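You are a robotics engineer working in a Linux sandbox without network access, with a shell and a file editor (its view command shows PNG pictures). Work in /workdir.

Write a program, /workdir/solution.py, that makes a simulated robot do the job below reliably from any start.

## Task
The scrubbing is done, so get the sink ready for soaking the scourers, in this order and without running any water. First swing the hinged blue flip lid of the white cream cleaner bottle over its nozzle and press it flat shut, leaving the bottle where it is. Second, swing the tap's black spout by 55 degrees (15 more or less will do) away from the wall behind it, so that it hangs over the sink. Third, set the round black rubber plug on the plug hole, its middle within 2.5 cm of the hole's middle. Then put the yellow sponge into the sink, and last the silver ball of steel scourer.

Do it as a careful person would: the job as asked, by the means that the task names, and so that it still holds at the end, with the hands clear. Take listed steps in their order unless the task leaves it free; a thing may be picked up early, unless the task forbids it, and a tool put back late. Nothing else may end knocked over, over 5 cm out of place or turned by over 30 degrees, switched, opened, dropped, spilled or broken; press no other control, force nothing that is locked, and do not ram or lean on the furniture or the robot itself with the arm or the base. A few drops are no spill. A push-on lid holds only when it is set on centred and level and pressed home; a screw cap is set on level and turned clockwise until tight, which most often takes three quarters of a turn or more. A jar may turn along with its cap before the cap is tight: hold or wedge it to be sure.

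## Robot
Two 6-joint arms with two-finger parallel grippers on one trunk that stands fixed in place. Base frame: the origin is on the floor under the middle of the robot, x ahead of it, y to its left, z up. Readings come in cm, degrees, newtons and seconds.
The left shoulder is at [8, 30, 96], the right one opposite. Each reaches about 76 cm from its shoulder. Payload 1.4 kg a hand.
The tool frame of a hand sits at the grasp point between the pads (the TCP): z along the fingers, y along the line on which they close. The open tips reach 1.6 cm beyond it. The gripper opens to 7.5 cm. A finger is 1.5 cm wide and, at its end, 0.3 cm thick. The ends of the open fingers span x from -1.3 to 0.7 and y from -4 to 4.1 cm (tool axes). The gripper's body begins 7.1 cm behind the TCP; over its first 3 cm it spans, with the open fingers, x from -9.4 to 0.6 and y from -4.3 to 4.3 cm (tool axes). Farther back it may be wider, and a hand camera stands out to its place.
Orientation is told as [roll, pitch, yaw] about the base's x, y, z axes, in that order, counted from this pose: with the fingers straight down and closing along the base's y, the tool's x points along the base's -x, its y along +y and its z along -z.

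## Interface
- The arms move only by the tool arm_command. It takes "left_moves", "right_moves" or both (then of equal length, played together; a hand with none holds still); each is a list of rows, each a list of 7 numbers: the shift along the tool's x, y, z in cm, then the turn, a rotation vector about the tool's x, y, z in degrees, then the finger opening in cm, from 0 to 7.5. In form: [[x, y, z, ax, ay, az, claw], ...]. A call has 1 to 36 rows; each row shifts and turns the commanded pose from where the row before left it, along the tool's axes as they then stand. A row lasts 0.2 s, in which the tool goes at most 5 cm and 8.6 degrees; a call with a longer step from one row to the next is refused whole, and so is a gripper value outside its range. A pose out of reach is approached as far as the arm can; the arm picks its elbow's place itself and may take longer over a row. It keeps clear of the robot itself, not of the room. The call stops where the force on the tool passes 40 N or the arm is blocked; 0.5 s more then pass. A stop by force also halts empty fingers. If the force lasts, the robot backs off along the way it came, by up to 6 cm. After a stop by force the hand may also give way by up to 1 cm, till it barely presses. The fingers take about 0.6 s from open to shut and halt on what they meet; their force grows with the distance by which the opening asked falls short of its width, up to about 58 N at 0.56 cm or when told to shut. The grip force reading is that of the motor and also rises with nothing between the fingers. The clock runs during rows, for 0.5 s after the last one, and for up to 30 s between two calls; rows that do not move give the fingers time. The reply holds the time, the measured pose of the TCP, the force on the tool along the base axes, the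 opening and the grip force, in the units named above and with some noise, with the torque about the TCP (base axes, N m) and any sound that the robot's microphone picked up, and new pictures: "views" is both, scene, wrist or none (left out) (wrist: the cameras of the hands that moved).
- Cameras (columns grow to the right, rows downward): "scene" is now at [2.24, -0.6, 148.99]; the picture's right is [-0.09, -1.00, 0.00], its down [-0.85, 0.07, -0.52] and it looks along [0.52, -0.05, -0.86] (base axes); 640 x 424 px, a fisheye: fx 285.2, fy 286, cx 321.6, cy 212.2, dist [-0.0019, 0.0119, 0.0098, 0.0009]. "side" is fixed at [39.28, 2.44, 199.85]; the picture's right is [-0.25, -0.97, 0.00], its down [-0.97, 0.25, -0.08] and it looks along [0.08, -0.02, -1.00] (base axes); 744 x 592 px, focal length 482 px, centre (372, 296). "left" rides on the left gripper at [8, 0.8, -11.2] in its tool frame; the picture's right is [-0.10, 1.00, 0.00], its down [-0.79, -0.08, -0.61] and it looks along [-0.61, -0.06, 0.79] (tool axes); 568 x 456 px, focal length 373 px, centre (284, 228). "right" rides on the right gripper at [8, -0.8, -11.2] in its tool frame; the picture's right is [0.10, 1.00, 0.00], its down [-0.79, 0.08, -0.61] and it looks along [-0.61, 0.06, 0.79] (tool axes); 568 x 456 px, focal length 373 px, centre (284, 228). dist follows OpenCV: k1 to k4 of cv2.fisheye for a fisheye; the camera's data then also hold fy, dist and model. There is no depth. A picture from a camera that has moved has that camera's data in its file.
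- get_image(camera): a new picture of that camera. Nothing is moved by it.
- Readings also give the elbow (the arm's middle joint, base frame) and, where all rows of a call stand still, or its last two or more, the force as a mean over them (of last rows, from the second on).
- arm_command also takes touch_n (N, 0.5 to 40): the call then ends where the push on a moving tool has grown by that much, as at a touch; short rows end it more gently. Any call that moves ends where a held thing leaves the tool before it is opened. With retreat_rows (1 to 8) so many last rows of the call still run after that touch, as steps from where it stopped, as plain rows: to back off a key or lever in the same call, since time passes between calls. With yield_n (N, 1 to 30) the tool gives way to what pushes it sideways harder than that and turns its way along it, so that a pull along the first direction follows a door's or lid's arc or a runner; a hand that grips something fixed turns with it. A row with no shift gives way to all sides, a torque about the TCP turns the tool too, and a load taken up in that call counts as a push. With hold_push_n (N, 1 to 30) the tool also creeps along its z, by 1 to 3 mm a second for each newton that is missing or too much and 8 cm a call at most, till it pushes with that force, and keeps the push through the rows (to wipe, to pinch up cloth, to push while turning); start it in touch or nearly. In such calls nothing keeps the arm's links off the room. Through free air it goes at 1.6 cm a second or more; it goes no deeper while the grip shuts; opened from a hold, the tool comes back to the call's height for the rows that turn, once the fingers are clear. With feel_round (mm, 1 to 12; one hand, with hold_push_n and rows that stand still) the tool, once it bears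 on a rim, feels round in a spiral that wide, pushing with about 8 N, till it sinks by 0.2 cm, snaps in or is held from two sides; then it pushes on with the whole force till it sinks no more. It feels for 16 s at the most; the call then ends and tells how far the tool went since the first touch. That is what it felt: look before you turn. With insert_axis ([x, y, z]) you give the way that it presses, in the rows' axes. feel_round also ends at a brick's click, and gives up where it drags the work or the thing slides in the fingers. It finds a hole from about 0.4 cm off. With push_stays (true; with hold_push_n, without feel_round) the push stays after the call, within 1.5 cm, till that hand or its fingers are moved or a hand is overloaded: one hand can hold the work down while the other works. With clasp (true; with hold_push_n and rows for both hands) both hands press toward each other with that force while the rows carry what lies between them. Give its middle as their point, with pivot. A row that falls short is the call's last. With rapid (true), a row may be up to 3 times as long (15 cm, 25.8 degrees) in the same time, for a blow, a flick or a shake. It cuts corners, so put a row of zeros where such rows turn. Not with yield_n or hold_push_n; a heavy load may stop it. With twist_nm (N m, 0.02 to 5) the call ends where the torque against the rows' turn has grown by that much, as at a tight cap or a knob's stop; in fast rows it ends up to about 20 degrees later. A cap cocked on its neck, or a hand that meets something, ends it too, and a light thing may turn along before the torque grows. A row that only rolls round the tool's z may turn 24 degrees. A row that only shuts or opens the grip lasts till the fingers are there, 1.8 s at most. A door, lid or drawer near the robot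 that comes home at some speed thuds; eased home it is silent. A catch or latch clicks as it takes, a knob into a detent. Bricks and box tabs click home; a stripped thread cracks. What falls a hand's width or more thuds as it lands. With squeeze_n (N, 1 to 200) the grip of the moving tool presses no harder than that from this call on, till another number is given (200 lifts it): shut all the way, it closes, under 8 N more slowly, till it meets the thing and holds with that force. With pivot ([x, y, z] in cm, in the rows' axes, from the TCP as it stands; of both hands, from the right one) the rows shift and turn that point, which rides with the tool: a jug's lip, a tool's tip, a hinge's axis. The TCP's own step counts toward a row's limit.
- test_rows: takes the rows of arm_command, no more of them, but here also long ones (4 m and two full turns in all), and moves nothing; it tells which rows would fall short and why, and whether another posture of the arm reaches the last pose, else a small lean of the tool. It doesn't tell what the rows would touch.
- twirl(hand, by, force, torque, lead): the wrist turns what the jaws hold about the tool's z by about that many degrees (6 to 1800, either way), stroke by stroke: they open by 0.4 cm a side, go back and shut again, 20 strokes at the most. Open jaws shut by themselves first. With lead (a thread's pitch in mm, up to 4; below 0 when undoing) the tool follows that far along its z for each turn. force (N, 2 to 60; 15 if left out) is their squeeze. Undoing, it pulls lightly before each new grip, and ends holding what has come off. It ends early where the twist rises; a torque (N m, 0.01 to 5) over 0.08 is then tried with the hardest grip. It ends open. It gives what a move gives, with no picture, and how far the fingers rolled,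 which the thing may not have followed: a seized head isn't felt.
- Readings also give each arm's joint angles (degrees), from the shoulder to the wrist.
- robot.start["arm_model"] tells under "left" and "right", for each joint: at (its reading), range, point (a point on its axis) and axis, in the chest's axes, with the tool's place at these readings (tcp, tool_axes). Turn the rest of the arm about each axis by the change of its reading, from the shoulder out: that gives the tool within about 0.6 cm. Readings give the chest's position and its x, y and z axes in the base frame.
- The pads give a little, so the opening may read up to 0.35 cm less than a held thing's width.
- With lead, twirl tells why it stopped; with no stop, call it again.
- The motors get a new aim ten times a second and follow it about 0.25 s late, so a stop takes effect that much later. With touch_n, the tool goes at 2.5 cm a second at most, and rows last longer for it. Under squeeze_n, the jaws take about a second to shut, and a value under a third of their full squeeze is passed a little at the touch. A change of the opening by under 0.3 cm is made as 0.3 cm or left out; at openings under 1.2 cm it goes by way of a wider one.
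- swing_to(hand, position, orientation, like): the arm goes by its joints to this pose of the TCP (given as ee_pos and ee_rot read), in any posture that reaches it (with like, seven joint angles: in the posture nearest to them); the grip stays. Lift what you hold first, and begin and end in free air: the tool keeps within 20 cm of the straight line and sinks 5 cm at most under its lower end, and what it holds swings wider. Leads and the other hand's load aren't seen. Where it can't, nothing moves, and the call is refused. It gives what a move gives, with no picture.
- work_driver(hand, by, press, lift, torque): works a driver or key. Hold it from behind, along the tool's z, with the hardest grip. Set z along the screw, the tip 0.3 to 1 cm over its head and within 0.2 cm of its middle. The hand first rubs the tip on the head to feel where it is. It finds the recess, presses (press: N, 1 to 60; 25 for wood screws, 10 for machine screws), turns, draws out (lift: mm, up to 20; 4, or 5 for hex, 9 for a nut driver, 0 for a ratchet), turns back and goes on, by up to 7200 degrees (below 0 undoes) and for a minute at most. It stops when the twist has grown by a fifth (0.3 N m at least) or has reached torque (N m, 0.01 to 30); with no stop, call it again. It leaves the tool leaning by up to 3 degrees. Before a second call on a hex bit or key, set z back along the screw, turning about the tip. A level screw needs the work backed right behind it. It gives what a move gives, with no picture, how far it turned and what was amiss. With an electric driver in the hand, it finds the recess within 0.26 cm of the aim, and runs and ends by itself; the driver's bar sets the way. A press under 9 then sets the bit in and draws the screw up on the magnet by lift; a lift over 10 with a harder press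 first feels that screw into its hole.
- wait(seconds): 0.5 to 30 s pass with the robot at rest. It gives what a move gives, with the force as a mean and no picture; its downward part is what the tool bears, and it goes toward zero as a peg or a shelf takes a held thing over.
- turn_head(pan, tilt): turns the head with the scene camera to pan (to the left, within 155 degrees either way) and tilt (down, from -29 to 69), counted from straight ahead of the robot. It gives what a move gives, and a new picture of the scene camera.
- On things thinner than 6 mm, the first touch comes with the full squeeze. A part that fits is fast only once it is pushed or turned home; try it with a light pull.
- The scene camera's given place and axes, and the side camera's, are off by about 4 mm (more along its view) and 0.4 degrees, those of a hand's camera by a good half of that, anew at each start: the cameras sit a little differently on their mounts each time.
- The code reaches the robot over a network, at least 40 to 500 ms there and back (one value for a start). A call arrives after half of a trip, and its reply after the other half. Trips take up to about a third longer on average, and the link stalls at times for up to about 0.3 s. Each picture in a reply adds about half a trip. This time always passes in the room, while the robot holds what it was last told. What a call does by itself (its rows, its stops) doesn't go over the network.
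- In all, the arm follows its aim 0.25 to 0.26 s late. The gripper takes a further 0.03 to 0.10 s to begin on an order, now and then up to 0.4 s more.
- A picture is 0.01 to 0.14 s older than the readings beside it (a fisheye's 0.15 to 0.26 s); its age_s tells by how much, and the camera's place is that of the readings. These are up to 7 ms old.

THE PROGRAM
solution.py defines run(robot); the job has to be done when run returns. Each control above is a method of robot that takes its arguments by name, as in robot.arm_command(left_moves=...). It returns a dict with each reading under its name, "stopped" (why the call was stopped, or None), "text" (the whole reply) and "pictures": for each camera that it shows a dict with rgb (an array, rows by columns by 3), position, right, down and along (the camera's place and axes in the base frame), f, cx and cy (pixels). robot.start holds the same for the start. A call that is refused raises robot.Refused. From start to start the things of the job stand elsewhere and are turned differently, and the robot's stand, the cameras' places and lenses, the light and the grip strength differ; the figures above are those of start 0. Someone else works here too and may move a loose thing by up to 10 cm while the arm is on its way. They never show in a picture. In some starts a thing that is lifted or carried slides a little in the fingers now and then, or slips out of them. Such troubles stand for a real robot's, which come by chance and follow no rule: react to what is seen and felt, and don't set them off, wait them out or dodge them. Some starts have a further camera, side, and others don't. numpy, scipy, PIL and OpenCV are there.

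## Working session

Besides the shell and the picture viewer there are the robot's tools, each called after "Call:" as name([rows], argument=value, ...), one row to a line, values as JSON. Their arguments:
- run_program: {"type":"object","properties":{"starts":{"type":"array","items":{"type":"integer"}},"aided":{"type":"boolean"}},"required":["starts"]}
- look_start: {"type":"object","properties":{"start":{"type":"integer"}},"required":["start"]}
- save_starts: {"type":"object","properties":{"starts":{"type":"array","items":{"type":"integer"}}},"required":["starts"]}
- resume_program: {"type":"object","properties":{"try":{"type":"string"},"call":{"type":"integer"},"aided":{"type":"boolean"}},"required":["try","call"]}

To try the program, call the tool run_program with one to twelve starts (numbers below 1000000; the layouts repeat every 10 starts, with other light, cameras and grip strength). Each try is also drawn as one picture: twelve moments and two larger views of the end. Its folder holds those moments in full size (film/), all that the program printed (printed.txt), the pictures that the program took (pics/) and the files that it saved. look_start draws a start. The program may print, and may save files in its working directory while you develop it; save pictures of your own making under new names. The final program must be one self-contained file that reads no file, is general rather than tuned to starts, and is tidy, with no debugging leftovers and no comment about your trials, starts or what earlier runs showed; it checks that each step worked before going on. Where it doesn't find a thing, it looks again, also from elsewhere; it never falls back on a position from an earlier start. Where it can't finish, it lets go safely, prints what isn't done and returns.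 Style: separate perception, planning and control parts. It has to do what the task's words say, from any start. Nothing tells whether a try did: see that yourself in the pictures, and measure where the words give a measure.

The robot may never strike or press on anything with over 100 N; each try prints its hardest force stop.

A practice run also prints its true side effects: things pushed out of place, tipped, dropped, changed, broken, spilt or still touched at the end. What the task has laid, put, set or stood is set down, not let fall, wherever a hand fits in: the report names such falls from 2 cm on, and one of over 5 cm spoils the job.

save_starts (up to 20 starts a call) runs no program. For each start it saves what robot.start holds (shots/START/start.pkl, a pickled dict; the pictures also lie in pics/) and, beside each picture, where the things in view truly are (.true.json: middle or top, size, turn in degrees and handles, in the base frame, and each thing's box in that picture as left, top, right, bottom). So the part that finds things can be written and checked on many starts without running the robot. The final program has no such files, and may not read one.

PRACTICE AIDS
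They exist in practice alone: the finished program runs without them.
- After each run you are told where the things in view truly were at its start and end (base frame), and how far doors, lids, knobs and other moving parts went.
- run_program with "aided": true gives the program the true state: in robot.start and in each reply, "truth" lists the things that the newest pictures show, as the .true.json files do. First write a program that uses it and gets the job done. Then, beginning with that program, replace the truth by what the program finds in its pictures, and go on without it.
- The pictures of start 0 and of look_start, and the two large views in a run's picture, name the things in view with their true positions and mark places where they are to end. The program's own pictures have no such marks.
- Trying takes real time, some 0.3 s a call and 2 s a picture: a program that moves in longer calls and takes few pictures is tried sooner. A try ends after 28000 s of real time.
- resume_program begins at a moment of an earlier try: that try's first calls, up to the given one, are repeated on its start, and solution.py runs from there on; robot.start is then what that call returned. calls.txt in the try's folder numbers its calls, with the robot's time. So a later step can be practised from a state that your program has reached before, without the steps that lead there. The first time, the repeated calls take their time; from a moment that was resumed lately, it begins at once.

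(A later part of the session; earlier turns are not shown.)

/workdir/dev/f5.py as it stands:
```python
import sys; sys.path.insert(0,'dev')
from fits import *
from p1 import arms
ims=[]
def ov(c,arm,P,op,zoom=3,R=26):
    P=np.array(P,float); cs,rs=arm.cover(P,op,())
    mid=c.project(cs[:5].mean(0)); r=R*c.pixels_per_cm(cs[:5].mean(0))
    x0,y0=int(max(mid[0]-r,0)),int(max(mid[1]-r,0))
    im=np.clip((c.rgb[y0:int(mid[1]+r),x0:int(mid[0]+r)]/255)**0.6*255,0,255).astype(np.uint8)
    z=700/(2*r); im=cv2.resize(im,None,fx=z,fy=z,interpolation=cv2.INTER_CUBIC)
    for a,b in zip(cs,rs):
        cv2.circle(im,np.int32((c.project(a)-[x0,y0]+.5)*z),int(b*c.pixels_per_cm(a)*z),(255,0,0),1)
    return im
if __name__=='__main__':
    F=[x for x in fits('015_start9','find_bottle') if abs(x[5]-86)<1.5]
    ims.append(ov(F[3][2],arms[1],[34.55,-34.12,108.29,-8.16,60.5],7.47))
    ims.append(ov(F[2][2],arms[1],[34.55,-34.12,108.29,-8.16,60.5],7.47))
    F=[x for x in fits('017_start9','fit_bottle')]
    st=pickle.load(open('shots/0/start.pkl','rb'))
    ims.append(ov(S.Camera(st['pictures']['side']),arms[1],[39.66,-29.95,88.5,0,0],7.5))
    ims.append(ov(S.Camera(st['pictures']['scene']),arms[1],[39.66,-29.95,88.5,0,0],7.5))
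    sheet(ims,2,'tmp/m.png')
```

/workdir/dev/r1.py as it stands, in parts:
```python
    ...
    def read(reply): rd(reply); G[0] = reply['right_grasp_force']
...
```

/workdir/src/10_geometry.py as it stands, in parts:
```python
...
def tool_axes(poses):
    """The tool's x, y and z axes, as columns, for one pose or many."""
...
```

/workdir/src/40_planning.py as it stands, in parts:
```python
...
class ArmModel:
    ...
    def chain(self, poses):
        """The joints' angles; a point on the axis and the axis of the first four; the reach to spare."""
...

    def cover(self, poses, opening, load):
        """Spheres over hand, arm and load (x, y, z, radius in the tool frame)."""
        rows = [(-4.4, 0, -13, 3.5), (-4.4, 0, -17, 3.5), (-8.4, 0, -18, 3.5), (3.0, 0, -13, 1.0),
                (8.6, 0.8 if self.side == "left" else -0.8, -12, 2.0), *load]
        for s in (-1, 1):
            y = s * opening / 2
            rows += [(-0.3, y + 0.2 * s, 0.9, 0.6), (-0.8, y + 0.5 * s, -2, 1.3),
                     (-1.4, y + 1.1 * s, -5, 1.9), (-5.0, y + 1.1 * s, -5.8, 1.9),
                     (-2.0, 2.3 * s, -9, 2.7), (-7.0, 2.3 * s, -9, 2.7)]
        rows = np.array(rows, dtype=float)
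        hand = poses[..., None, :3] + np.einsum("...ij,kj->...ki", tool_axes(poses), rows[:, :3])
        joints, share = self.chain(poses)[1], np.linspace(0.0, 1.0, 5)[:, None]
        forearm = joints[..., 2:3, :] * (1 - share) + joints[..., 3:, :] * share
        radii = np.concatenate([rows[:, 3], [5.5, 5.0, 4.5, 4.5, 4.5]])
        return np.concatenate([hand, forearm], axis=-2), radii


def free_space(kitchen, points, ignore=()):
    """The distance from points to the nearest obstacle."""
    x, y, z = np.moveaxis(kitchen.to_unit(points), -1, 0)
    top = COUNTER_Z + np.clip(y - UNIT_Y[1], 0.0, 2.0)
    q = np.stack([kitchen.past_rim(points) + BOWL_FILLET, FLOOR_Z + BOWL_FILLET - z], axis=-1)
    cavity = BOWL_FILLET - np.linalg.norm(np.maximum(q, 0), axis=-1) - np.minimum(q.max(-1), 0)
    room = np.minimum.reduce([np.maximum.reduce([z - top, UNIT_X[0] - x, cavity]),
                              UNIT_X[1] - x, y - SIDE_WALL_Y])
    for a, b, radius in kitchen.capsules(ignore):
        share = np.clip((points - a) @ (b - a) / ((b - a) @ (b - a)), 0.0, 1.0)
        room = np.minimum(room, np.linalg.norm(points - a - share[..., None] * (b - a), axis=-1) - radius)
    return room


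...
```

View /workdir/tmp/m.png

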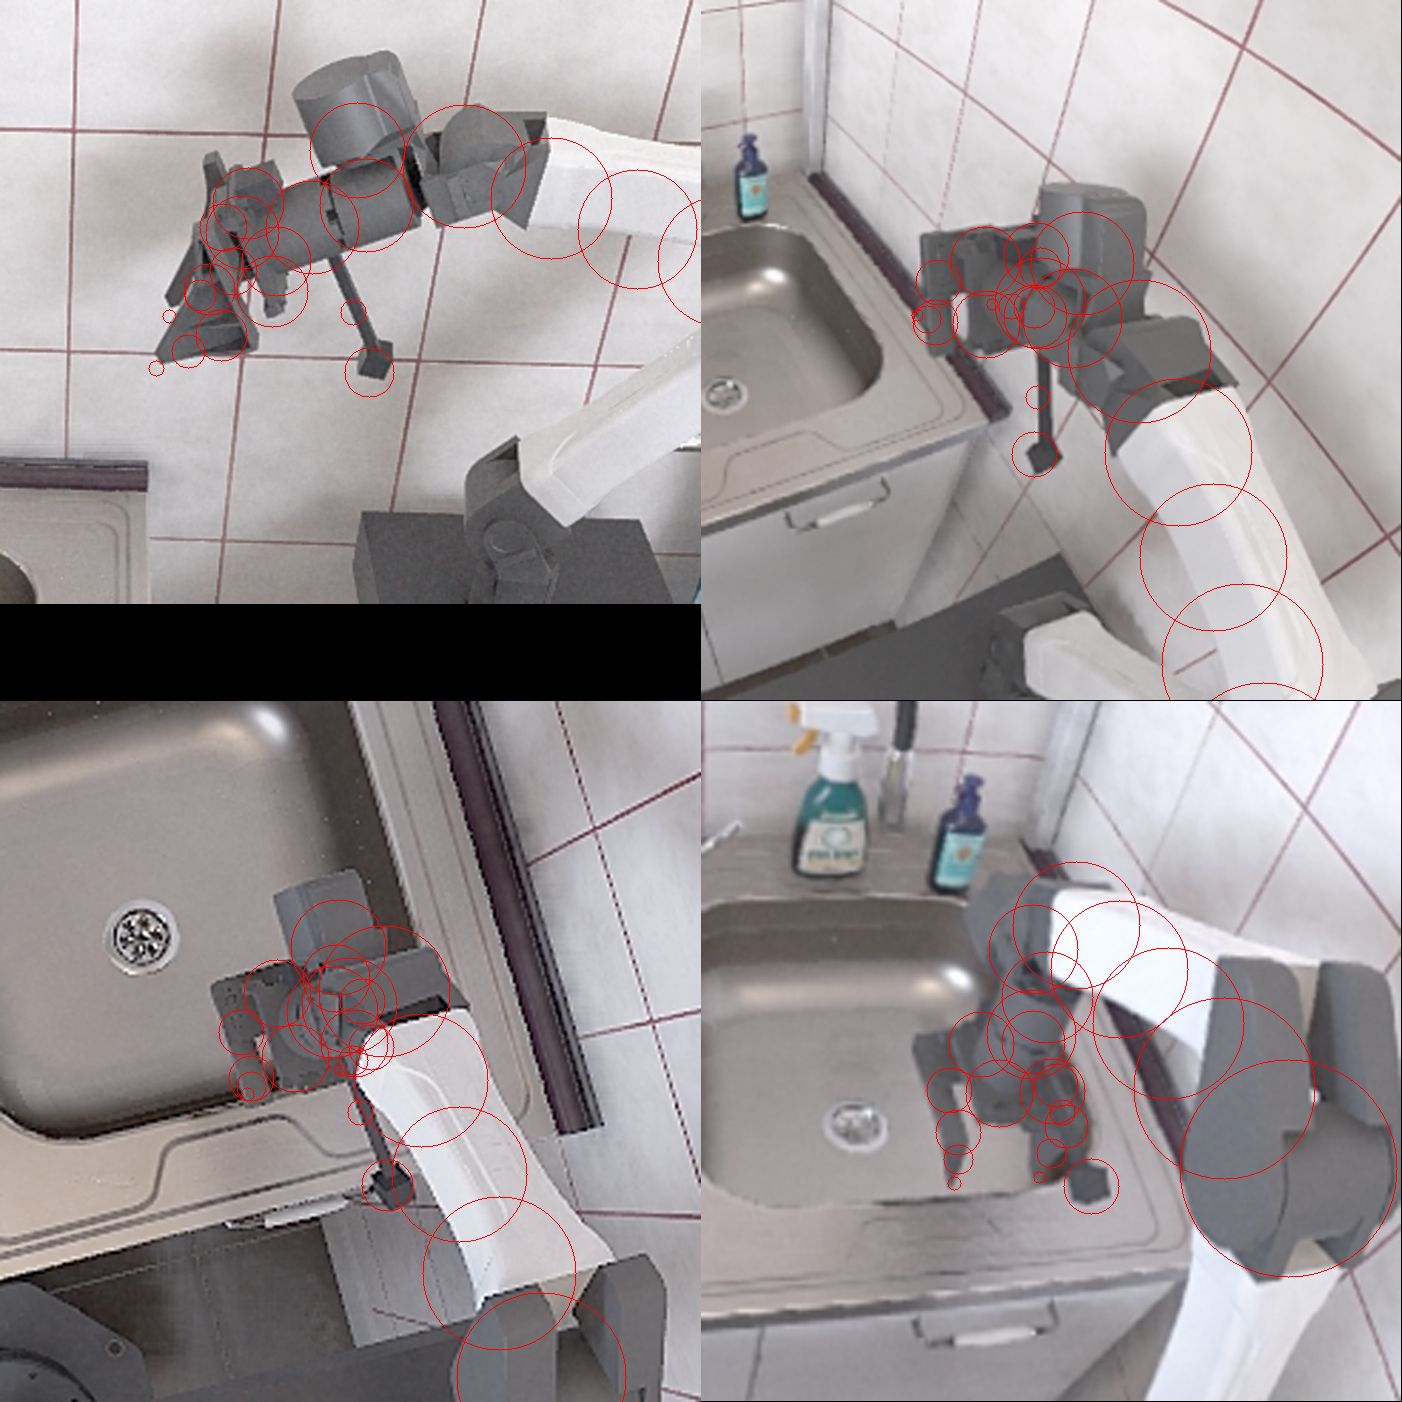

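```bash
cd /workdir && python - <<'EOF'
p='src/40_planning.py'; s=open(p).read()
a=s.index('    def cover'); b=s.index('def free_space')
s=s[:a]+'''    def cover(self, poses, opening, load):
        """Spheres over hand, arm and load (x, y, z, radius in the tool frame)."""
        rows = [(*self.wrist_in_tool, 4.0), (-4.4, 0, -12.5, 3.6), (2.0, 0, -14, 1.2), (5.0, 0, -13, 1.2),
                (8.6, 0.8 if self.side == "left" else -0.8, -12, 2.0), *load]
        for s in (-1, 1):
            y = s * opening / 2
            rows += [(-0.3, y + 0.2 * s, 0.9, 0.6), (-0.8, y + 0.5 * s, -2, 1.3),
                     (-1.4, y + 1.1 * s, -5, 1.9), (-4.6, y + 1.1 * s, -5.8, 1.9), (-7.8, y + 1.1 * s, -7.0, 2.1),
                     (-2.0, 2.3 * s, -9, 2.7), (-7.0, 2.3 * s, -9, 2.7)]
        rows = np.array(rows, dtype=float)
        hand = poses[..., None, :3] + np.einsum("...ij,kj->...ki", tool_axes(poses), rows[:, :3])
        _, joints, axes, _ = self.chain(poses)
        elbow, end, wrist, across = joints[..., 2:3, :], joints[..., 3:, :], hand[..., :1, :], axes[..., 3:, :]
        share = np.linspace(0.0, 1.0, 6)[:, None]
        forearm = elbow + share * (end - elbow) + np.cross(end - elbow, across) / self.fore * np.array(
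            [[0.5], [3.5], [3.5], [2.7], [1.5], [0.0]])
        motor = wrist + np.cross(wrist - end, across) / self.link * np.array([[4.0], [7.3]])
        radii = np.concatenate([rows[:, 3], [6.0, 5.0, 4.5, 4.2, 4.5, 4.8], [4.2, 4.5]])
        return np.concatenate([hand, forearm, motor], axis=-2), radii


'''+s[b:]
open(p,'w').write(s)
EOF
python dev/f5.py
```

```text
(no output)
```

View /workdir/tmp/m.png

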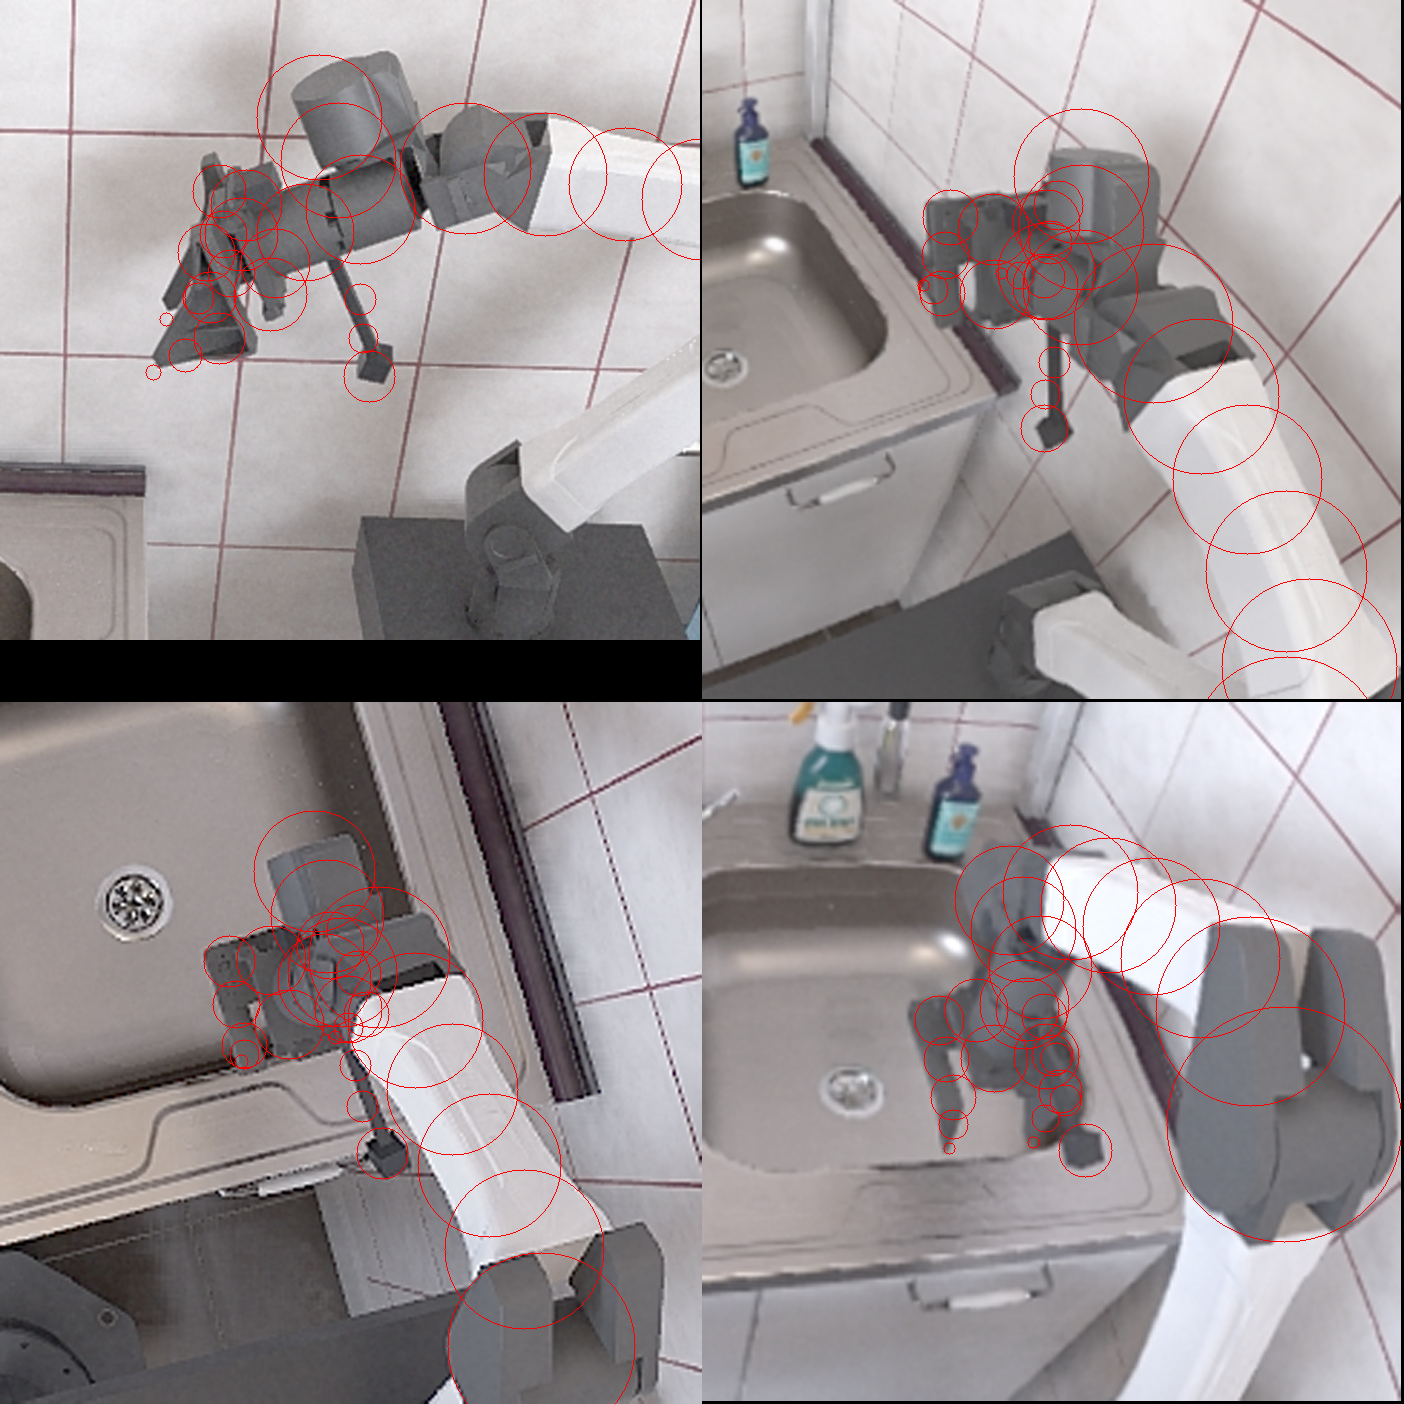

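```bash
cd /workdir && ls . src dev runs && wc -l src/* && cat build.sh && cat src/00_head.py src/10_geometry.py src/20_shapes.py
```

```text
.:
build.sh
dev
pics
runs
shots
solution.py
src
src_v1
start0
tmp

dev:
arm.py
base.py
c1.py
collect.py
data.py
e1.py
e2.py
e3.py
e4.py
f1.py
f2.py
f3.py
f4.py
f5.py
fits.py
hooks.py
kin.py
l1.py
mont.py
p1.py
p2.py
p3.py
p4.py
r1.py
r2.py
r3.py
r4.py
r5.py
r6.py
s1.py
t1.py
t2.py
t3.py
t4.py
t5.py
t6.py
t7.py
t8.py
t9.py

runs:
002_start0
003_start0
004_start0
005_start0
006_start9
007_start1
007_start2
007_start3
007_start4
008_start5
008_start6
008_start7
008_start8
009_start0
009_start3
010_start3
011_start3
012_start3
012_start5
013_start3
014_start0
014_start3
014_start4
014_start9
015_start1
015_start3
015_start9
016_start1
016_start9
017_start1
017_start2
017_start3
017_start9

src:
00_head.py
10_geometry.py
20_shapes.py
30_perception.py
40_planning.py
45_plans.py
50_control.py
60_job.py
   25 src/00_head.py
  128 src/10_geometry.py
  136 src/20_shapes.py
  458 src/30_perception.py
  140 src/40_planning.py
  210 src/45_plans.py
  167 src/50_control.py
  303 src/60_job.py
 1567 total
#!/bin/bash
cd /workdir
if [ "$1" = final ]; then cat src/*.py > solution.py; else cat src/*.py dev/hooks.py "$@" > solution.py; fi
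python -m pyflakes solution.py 2>/dev/null; python -c "import ast;ast.parse(open('solution.py').read())"
"""Gets a sink ready for soaking the scourers.

In this order: shut the cleaner's flip lid, swing the spout over the sink, set the plug on the
plug hole, lay the sponge in the sink, lay the steel scourer in the sink.

The head camera tells roughly where the things are. Before each touch the hand's own camera fits
a model of known size to the thing, which tells where it is relative to the fingers.

Units are cm and degrees, in the base frame. A hand pose is [x, y, z, yaw, tilt]: the fingers point
`tilt` degrees up from straight down, toward the heading `yaw`, and always close horizontally.

Parts: geometry, shapes, perception, planning, control, the job.
"""
from contextlib import suppress
from copy import copy
from dataclasses import dataclass, field, replace
from functools import cached_property, partial
from itertools import product

import cv2
import numpy as np
from scipy.ndimage import map_coordinates
from scipy.sparse.csgraph import dijkstra
from scipy.spatial.transform import Rotation


# ======================================================================================
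# Geometry
# ======================================================================================

UP = np.array([0.0, 0.0, 1.0])
FINGERS_DOWN = np.diag([-1.0, 1.0, -1.0])


def wrap(degrees):
    return (degrees + 180.0) % 360.0 - 180.0


def heading(degrees):
    """The horizontal unit vector(s) of a heading."""
    a = np.radians(degrees)
    return np.stack([np.cos(a), np.sin(a), np.zeros_like(a)], axis=-1)


def bearing(vector):
    """The heading of a vector."""
    return np.degrees(np.arctan2(vector[..., 1], vector[..., 0]))


def apart(a, b):
    """The horizontal distance of two points."""
    return float(np.hypot(a[0] - b[0], a[1] - b[1]))


def turn_z(degrees):
    return Rotation.from_euler("z", degrees, degrees=True).as_matrix()


def circle(radius, z=0.0, count=32):
    return radius * heading(np.arange(count) * 360.0 / count) + z * UP


def pose_at(point, yaw, tilt):
    return np.array([*point, yaw, tilt], dtype=float)


def shifted(pose, shift):
    return pose + np.array([*shift, 0.0, 0.0])


def tool_axes(poses):
    """The tool's x, y and z axes, as columns, for one pose or many."""
    ahead, left = heading(poses[..., 3]), heading(poses[..., 3] + 90.0)
    tilt = np.radians(poses[..., 4:5])
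    x = -np.cos(tilt) * ahead - np.sin(tilt) * UP
    z = np.sin(tilt) * ahead - np.cos(tilt) * UP
    return np.stack([x, left, z], axis=-1)


def backed_off(pose, back, up=0.0):
    """A pose drawn back along its fingers and raised."""
    return shifted(pose, up * UP - back * tool_axes(pose)[:, 2])


def pose_gap(a, b):
    """The length of the way between poses; two degrees of turn count as a centimetre."""
    d = b - a
    return np.maximum(np.linalg.norm(d[..., :3], axis=-1), np.linalg.norm(d[..., 3:], axis=-1) / 2)


class Camera:
    """One picture and the model of the camera that took it."""

    def __init__(self, picture):
        self.rgb = np.asarray(picture["rgb"], dtype=np.float32)
        self.position = np.array(picture["position"], dtype=float)
        self.axes = np.array([picture["right"], picture["down"], picture["along"]], dtype=float)
        self.focal = np.array([picture["f"], picture.get("fy", picture["f"])], dtype=float)
        self.centre = np.array([picture["cx"], picture["cy"]], dtype=float)
        self.fisheye = np.array(picture["dist"]) if picture.get("model") == "fisheye" else None
        self.shape = self.rgb.shape[:2]
        self.hidden = np.zeros(self.shape, dtype=bool)

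    def shrunk(self, factor):
        """The same view in a smaller picture."""
        small = copy(self)
        small.rgb = cv2.resize(self.rgb, None, fx=factor, fy=factor, interpolation=cv2.INTER_AREA)
        small.hidden = cv2.resize(np.float32(self.hidden), None, fx=factor, fy=factor) > 0
        small.shape, small.focal = small.hidden.shape, self.focal * factor
        small.centre = (self.centre + 0.5) * factor - 0.5
        return small

    def _bend(self, angle):
        return angle * np.polyval([*self.fisheye[::-1], 1.0], angle ** 2)

    def project(self, points):
        local = (points - self.position) @ self.axes.T
        if self.fisheye is None:
            scale = 1.0 / np.maximum(local[..., 2], 0.5)
        else:
            radius = np.maximum(np.linalg.norm(local[..., :2], axis=-1), 1e-9)
            scale = self._bend(np.arctan2(radius, local[..., 2])) / radius
        return self.centre + self.focal * local[..., :2] * scale[..., None]

    def rays(self, pixels):
        flat = (np.asarray(pixels, dtype=float) - self.centre) / self.focal
        radius = np.maximum(np.linalg.norm(flat, axis=-1, keepdims=True), 1e-9)
        if self.fisheye is None:
            angle = np.arctan(radius)
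        else:
            angles = np.linspace(0.0, 1.6, 400)
            angle = np.interp(radius, self._bend(angles), angles)
        return np.concatenate([flat / radius * np.sin(angle), np.cos(angle)], axis=-1) @ self.axes

    def on_level(self, pixels, z):
        """Where the rays through these pixels meet a horizontal plane."""
        rays = self.rays(pixels)
        return self.position + rays * (z - self.position[2]) / np.minimum(rays[..., 2:], -1e-3)

    def pixels_per_cm(self, point):
        return self.focal[0] / np.linalg.norm(point - self.position)

    def sees(self, pixels):
        """Which pixels lie in the picture and clear of the robot's own hand."""
        column, row = np.moveaxis(np.round(pixels).astype(int), -1, 0)
        height, width = self.shape
        inside = (column > 1) & (column < width - 2) & (row > 1) & (row < height - 2)
        return inside & ~self.hidden[np.clip(row, 0, height - 1), np.clip(column, 0, width - 1)]


def sample(image, pixels):
    return map_coordinates(image, [pixels[..., 1], pixels[..., 0]], order=1, mode="nearest")


# ======================================================================================
# Shapes: the sizes of the fixtures and of the things. Where they are is measured in each run.
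# ======================================================================================

COUNTER_Z = 86.0
FLOOR_Z = 72.3                          # the bowl's floor
DRAIN_Z = 71.9
DRAIN_RADIUS = 3.6

# The sink unit's own frame: from the plug hole, x toward the back wall, y toward the drainboard.
UNIT_X, UNIT_Y = (-26.5, 31.5), (-27.5, 52.5)
SIDE_WALL_Y = -30.0
BOWL_MIDDLE, BOWL_HALF = np.array([1.2, 0.0]), np.array([18.6, 19.3])
BOWL_CORNER, BOWL_FILLET = 8.3, 4.0
TAP_AT = np.array([22.8, 17.5, 0.0])
SPOUT_ALONG_WALL = -98.0                # the spout's heading when it is swung back
FIXTURES = [                            # capsules: end, end, radius
    ((22.8, 17.5, 86), (22.8, 17.5, 98), 2.8),      # tap body
    ((18.5, 17.5, 92), (18.5, 11.0, 98), 2.2),      # tap lever and heat knob
    ((26.4, 0.6, 86), (26.4, 0.6, 96), 4.2),        # dish spray
    ((26.4, -2.0, 105), (26.4, 4.5, 105), 2.2),     # its head
    ((23.4, -13.9, 86), (23.4, -13.9, 98), 3.0),    # hand soap
    ((27.6, 34.1, 86), (27.6, 34.1, 102), 6.0),     # cutlery holder
    ((14.5, 68.6, 90), (14.5, 68.6, 92), 11.0),     # pot
    ((6.5, 61.5, 96), (22.5, 75.5, 96), 3.5),       # its handles
]

SPOUT_SPAN, SPOUT_RADIUS, NOZZLE_RADIUS = 21.7, 0.95, 1.4
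SPOUT_FOOT_Z, SPOUT_BEND_Z = 98.7, 108.3
NOZZLE_Z = (97.25, 105.75)

CAP_Z, CAP_RADIUS, CAP_HEIGHT = 106.6, 1.82, 1.3    # CAP_Z: the cap's top and the lid's hinge
LID_THICKNESS, HINGE_OUT = 0.8, 2.0
OPEN_LID = 120.0
PLUG_RADIUS, PLUG_HEIGHT, DISC_HEIGHT, KNOB_RADIUS, KNOB_HEIGHT = 2.9, 2.65, 0.35, 0.92, 0.55
SCOURER_RADIUS, SCOURER_HEIGHT, SCOURER_SEEN_HEIGHT = 3.6, 3.4, 4.8
SPONGE_HEIGHT = 2.4
SPONGE_OUTLINE = np.array([
    (-5.5, 3.8), (-4.2, 2.6), (-3.5, 1.2), (-3.3, -0.6), (-3.7, -2.4), (-4.8, -5.1), (-3.2, -5.4),
    (0.0, -5.5), (2.8, -5.4), (4.8, -5.1), (5.4, -4.2), (4.9, -2.0), (4.4, 0.0), (4.5, 2.4),
    (4.7, 4.4), (4.0, 5.1), (1.6, 5.6), (-0.6, 5.7), (-2.8, 5.3), (-4.4, 4.6)])
SPONGE_CORNERS = [                      # x, y, and the heading from the corner into the sponge
    (-4.8, -5.1, 32.0), (-5.5, 3.8, -10.0), (5.2, -4.8, 138.0), (4.5, 4.9, -138.0)]
FINGER_OUTLINE = np.array([             # as the hand's camera sees it; tool frame, y from the pad
    (-2.51, 0.0, -1.4), (-1.48, -0.02, 0.03), (-0.77, -0.02, 0.83), (-0.19, -0.04, 1.31), (0.85, -0.07, 1.2),
    (0.98, 0.14, 1.09), (0.96, 0.28, 0.42), (0.96, 0.61, -1.44), (0.97, 0.72, -1.79), (0.97, 1.4, -3.41)])
SIZES = {"plug": (PLUG_RADIUS, PLUG_HEIGHT), "scourer": (SCOURER_RADIUS, SCOURER_HEIGHT),
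         "sponge": (6.5, SPONGE_HEIGHT)}


@dataclass
class Thing:
    """A loose thing: the middle of its underside, and how it is turned."""
    name: str
    base: np.ndarray
    yaw: float = 0.0
    flipped: bool = False
    lean: tuple = (0.0, 0.0)


@dataclass
class Bottle:
    """The cleaner: the middle of its cap's top, the heading to the hinge, the lid's angle."""
    top: np.ndarray
    yaw: float
    angle: float

    @property
    def hinge(self):
        return self.top + HINGE_OUT * heading(self.yaw)

    def on_lid(self, along, out, angle):
        """The point so far along the lid from its hinge and so far out of its rim's plane."""
        a, back = np.radians(angle), heading(self.yaw)
        return (self.hinge + along * (np.sin(a) * UP - np.cos(a) * back)
                + out * (np.cos(a) * UP + np.sin(a) * back))


@dataclass
class Spout:
    """The spout: its upright axis (at z = 0) and its heading from there."""
    pivot: np.ndarray
    yaw: float

    def nozzle(self, z):
        return self.pivot + SPOUT_SPAN * heading(self.yaw) + z * UP

    def line(self, count=13):
        """The middle line of the black tube, from the tap to the nozzle."""
        a, half = np.linspace(0.0, np.pi, count)[:, None], SPOUT_SPAN / 2
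        arch = half * (1 - np.cos(a)) * heading(self.yaw) + (SPOUT_BEND_Z + half * np.sin(a)) * UP
        return np.vstack([self.pivot + SPOUT_FOOT_Z * UP, self.pivot + arch, self.nozzle(NOZZLE_Z[1])])


@dataclass
class Kitchen:
    """What is known of the room: the plug hole, the unit's heading, and what has been seen."""
    drain: np.ndarray
    yaw: float
    spout: Spout = None
    bottle: Bottle = None
    things: dict = field(default_factory=dict)

    def to_unit(self, points):
        return (points - self.drain * [1, 1, 0]) @ turn_z(self.yaw)

    def from_unit(self, points):
        return np.asarray(points, dtype=float) @ turn_z(self.yaw).T + self.drain * [1, 1, 0]

    def past_rim(self, points):
        """How far points lie outside the bowl's rim, seen from above; below 0 inside it."""
        q = np.abs(self.to_unit(points)[..., :2] - BOWL_MIDDLE) - (BOWL_HALF - BOWL_CORNER)
        return np.linalg.norm(np.maximum(q, 0), axis=-1) + np.minimum(q.max(-1), 0) - BOWL_CORNER

    def in_bowl(self, thing):
        return bool(self.past_rim(thing.base) < -1.5 and thing.base[2] < COUNTER_Z - 6)

    def capsules(self, ignore):
        """The fixtures and the things that have been seen, but for those named, as capsules."""
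        found = [(self.from_unit(a), self.from_unit(b), r) for a, b, r in FIXTURES]
        if "spout" not in ignore:
            line = np.vstack([self.spout.line(5), self.spout.nozzle(NOZZLE_Z[0] + 1)])
            found += [(a, b, 2.0) for a, b in zip(line, line[1:])]
        if self.bottle is not None:
            top, side = self.bottle.top, heading(self.bottle.yaw + 90.0)
            found += [(top + s * side - 19 * UP, top + s * side - 8.5 * UP, 2.6) for s in (-1.7, 1.7)]
            found.append((top - 8 * UP, top - 3.5 * UP, 2.4))
            if "lid" not in ignore:
                found.append((top - UP, self.bottle.on_lid(2.5, 0.0, self.bottle.angle), 2.6))
        for thing in self.things.values():
            if thing.name not in ignore:
                radius, height = SIZES[thing.name]
                ring = thing.base + circle(radius - height / 2, height / 2, 4)
                found += [(ring[0], ring[2], height / 2 + 0.3), (ring[1], ring[3], height / 2 + 0.3)]
        return found
```

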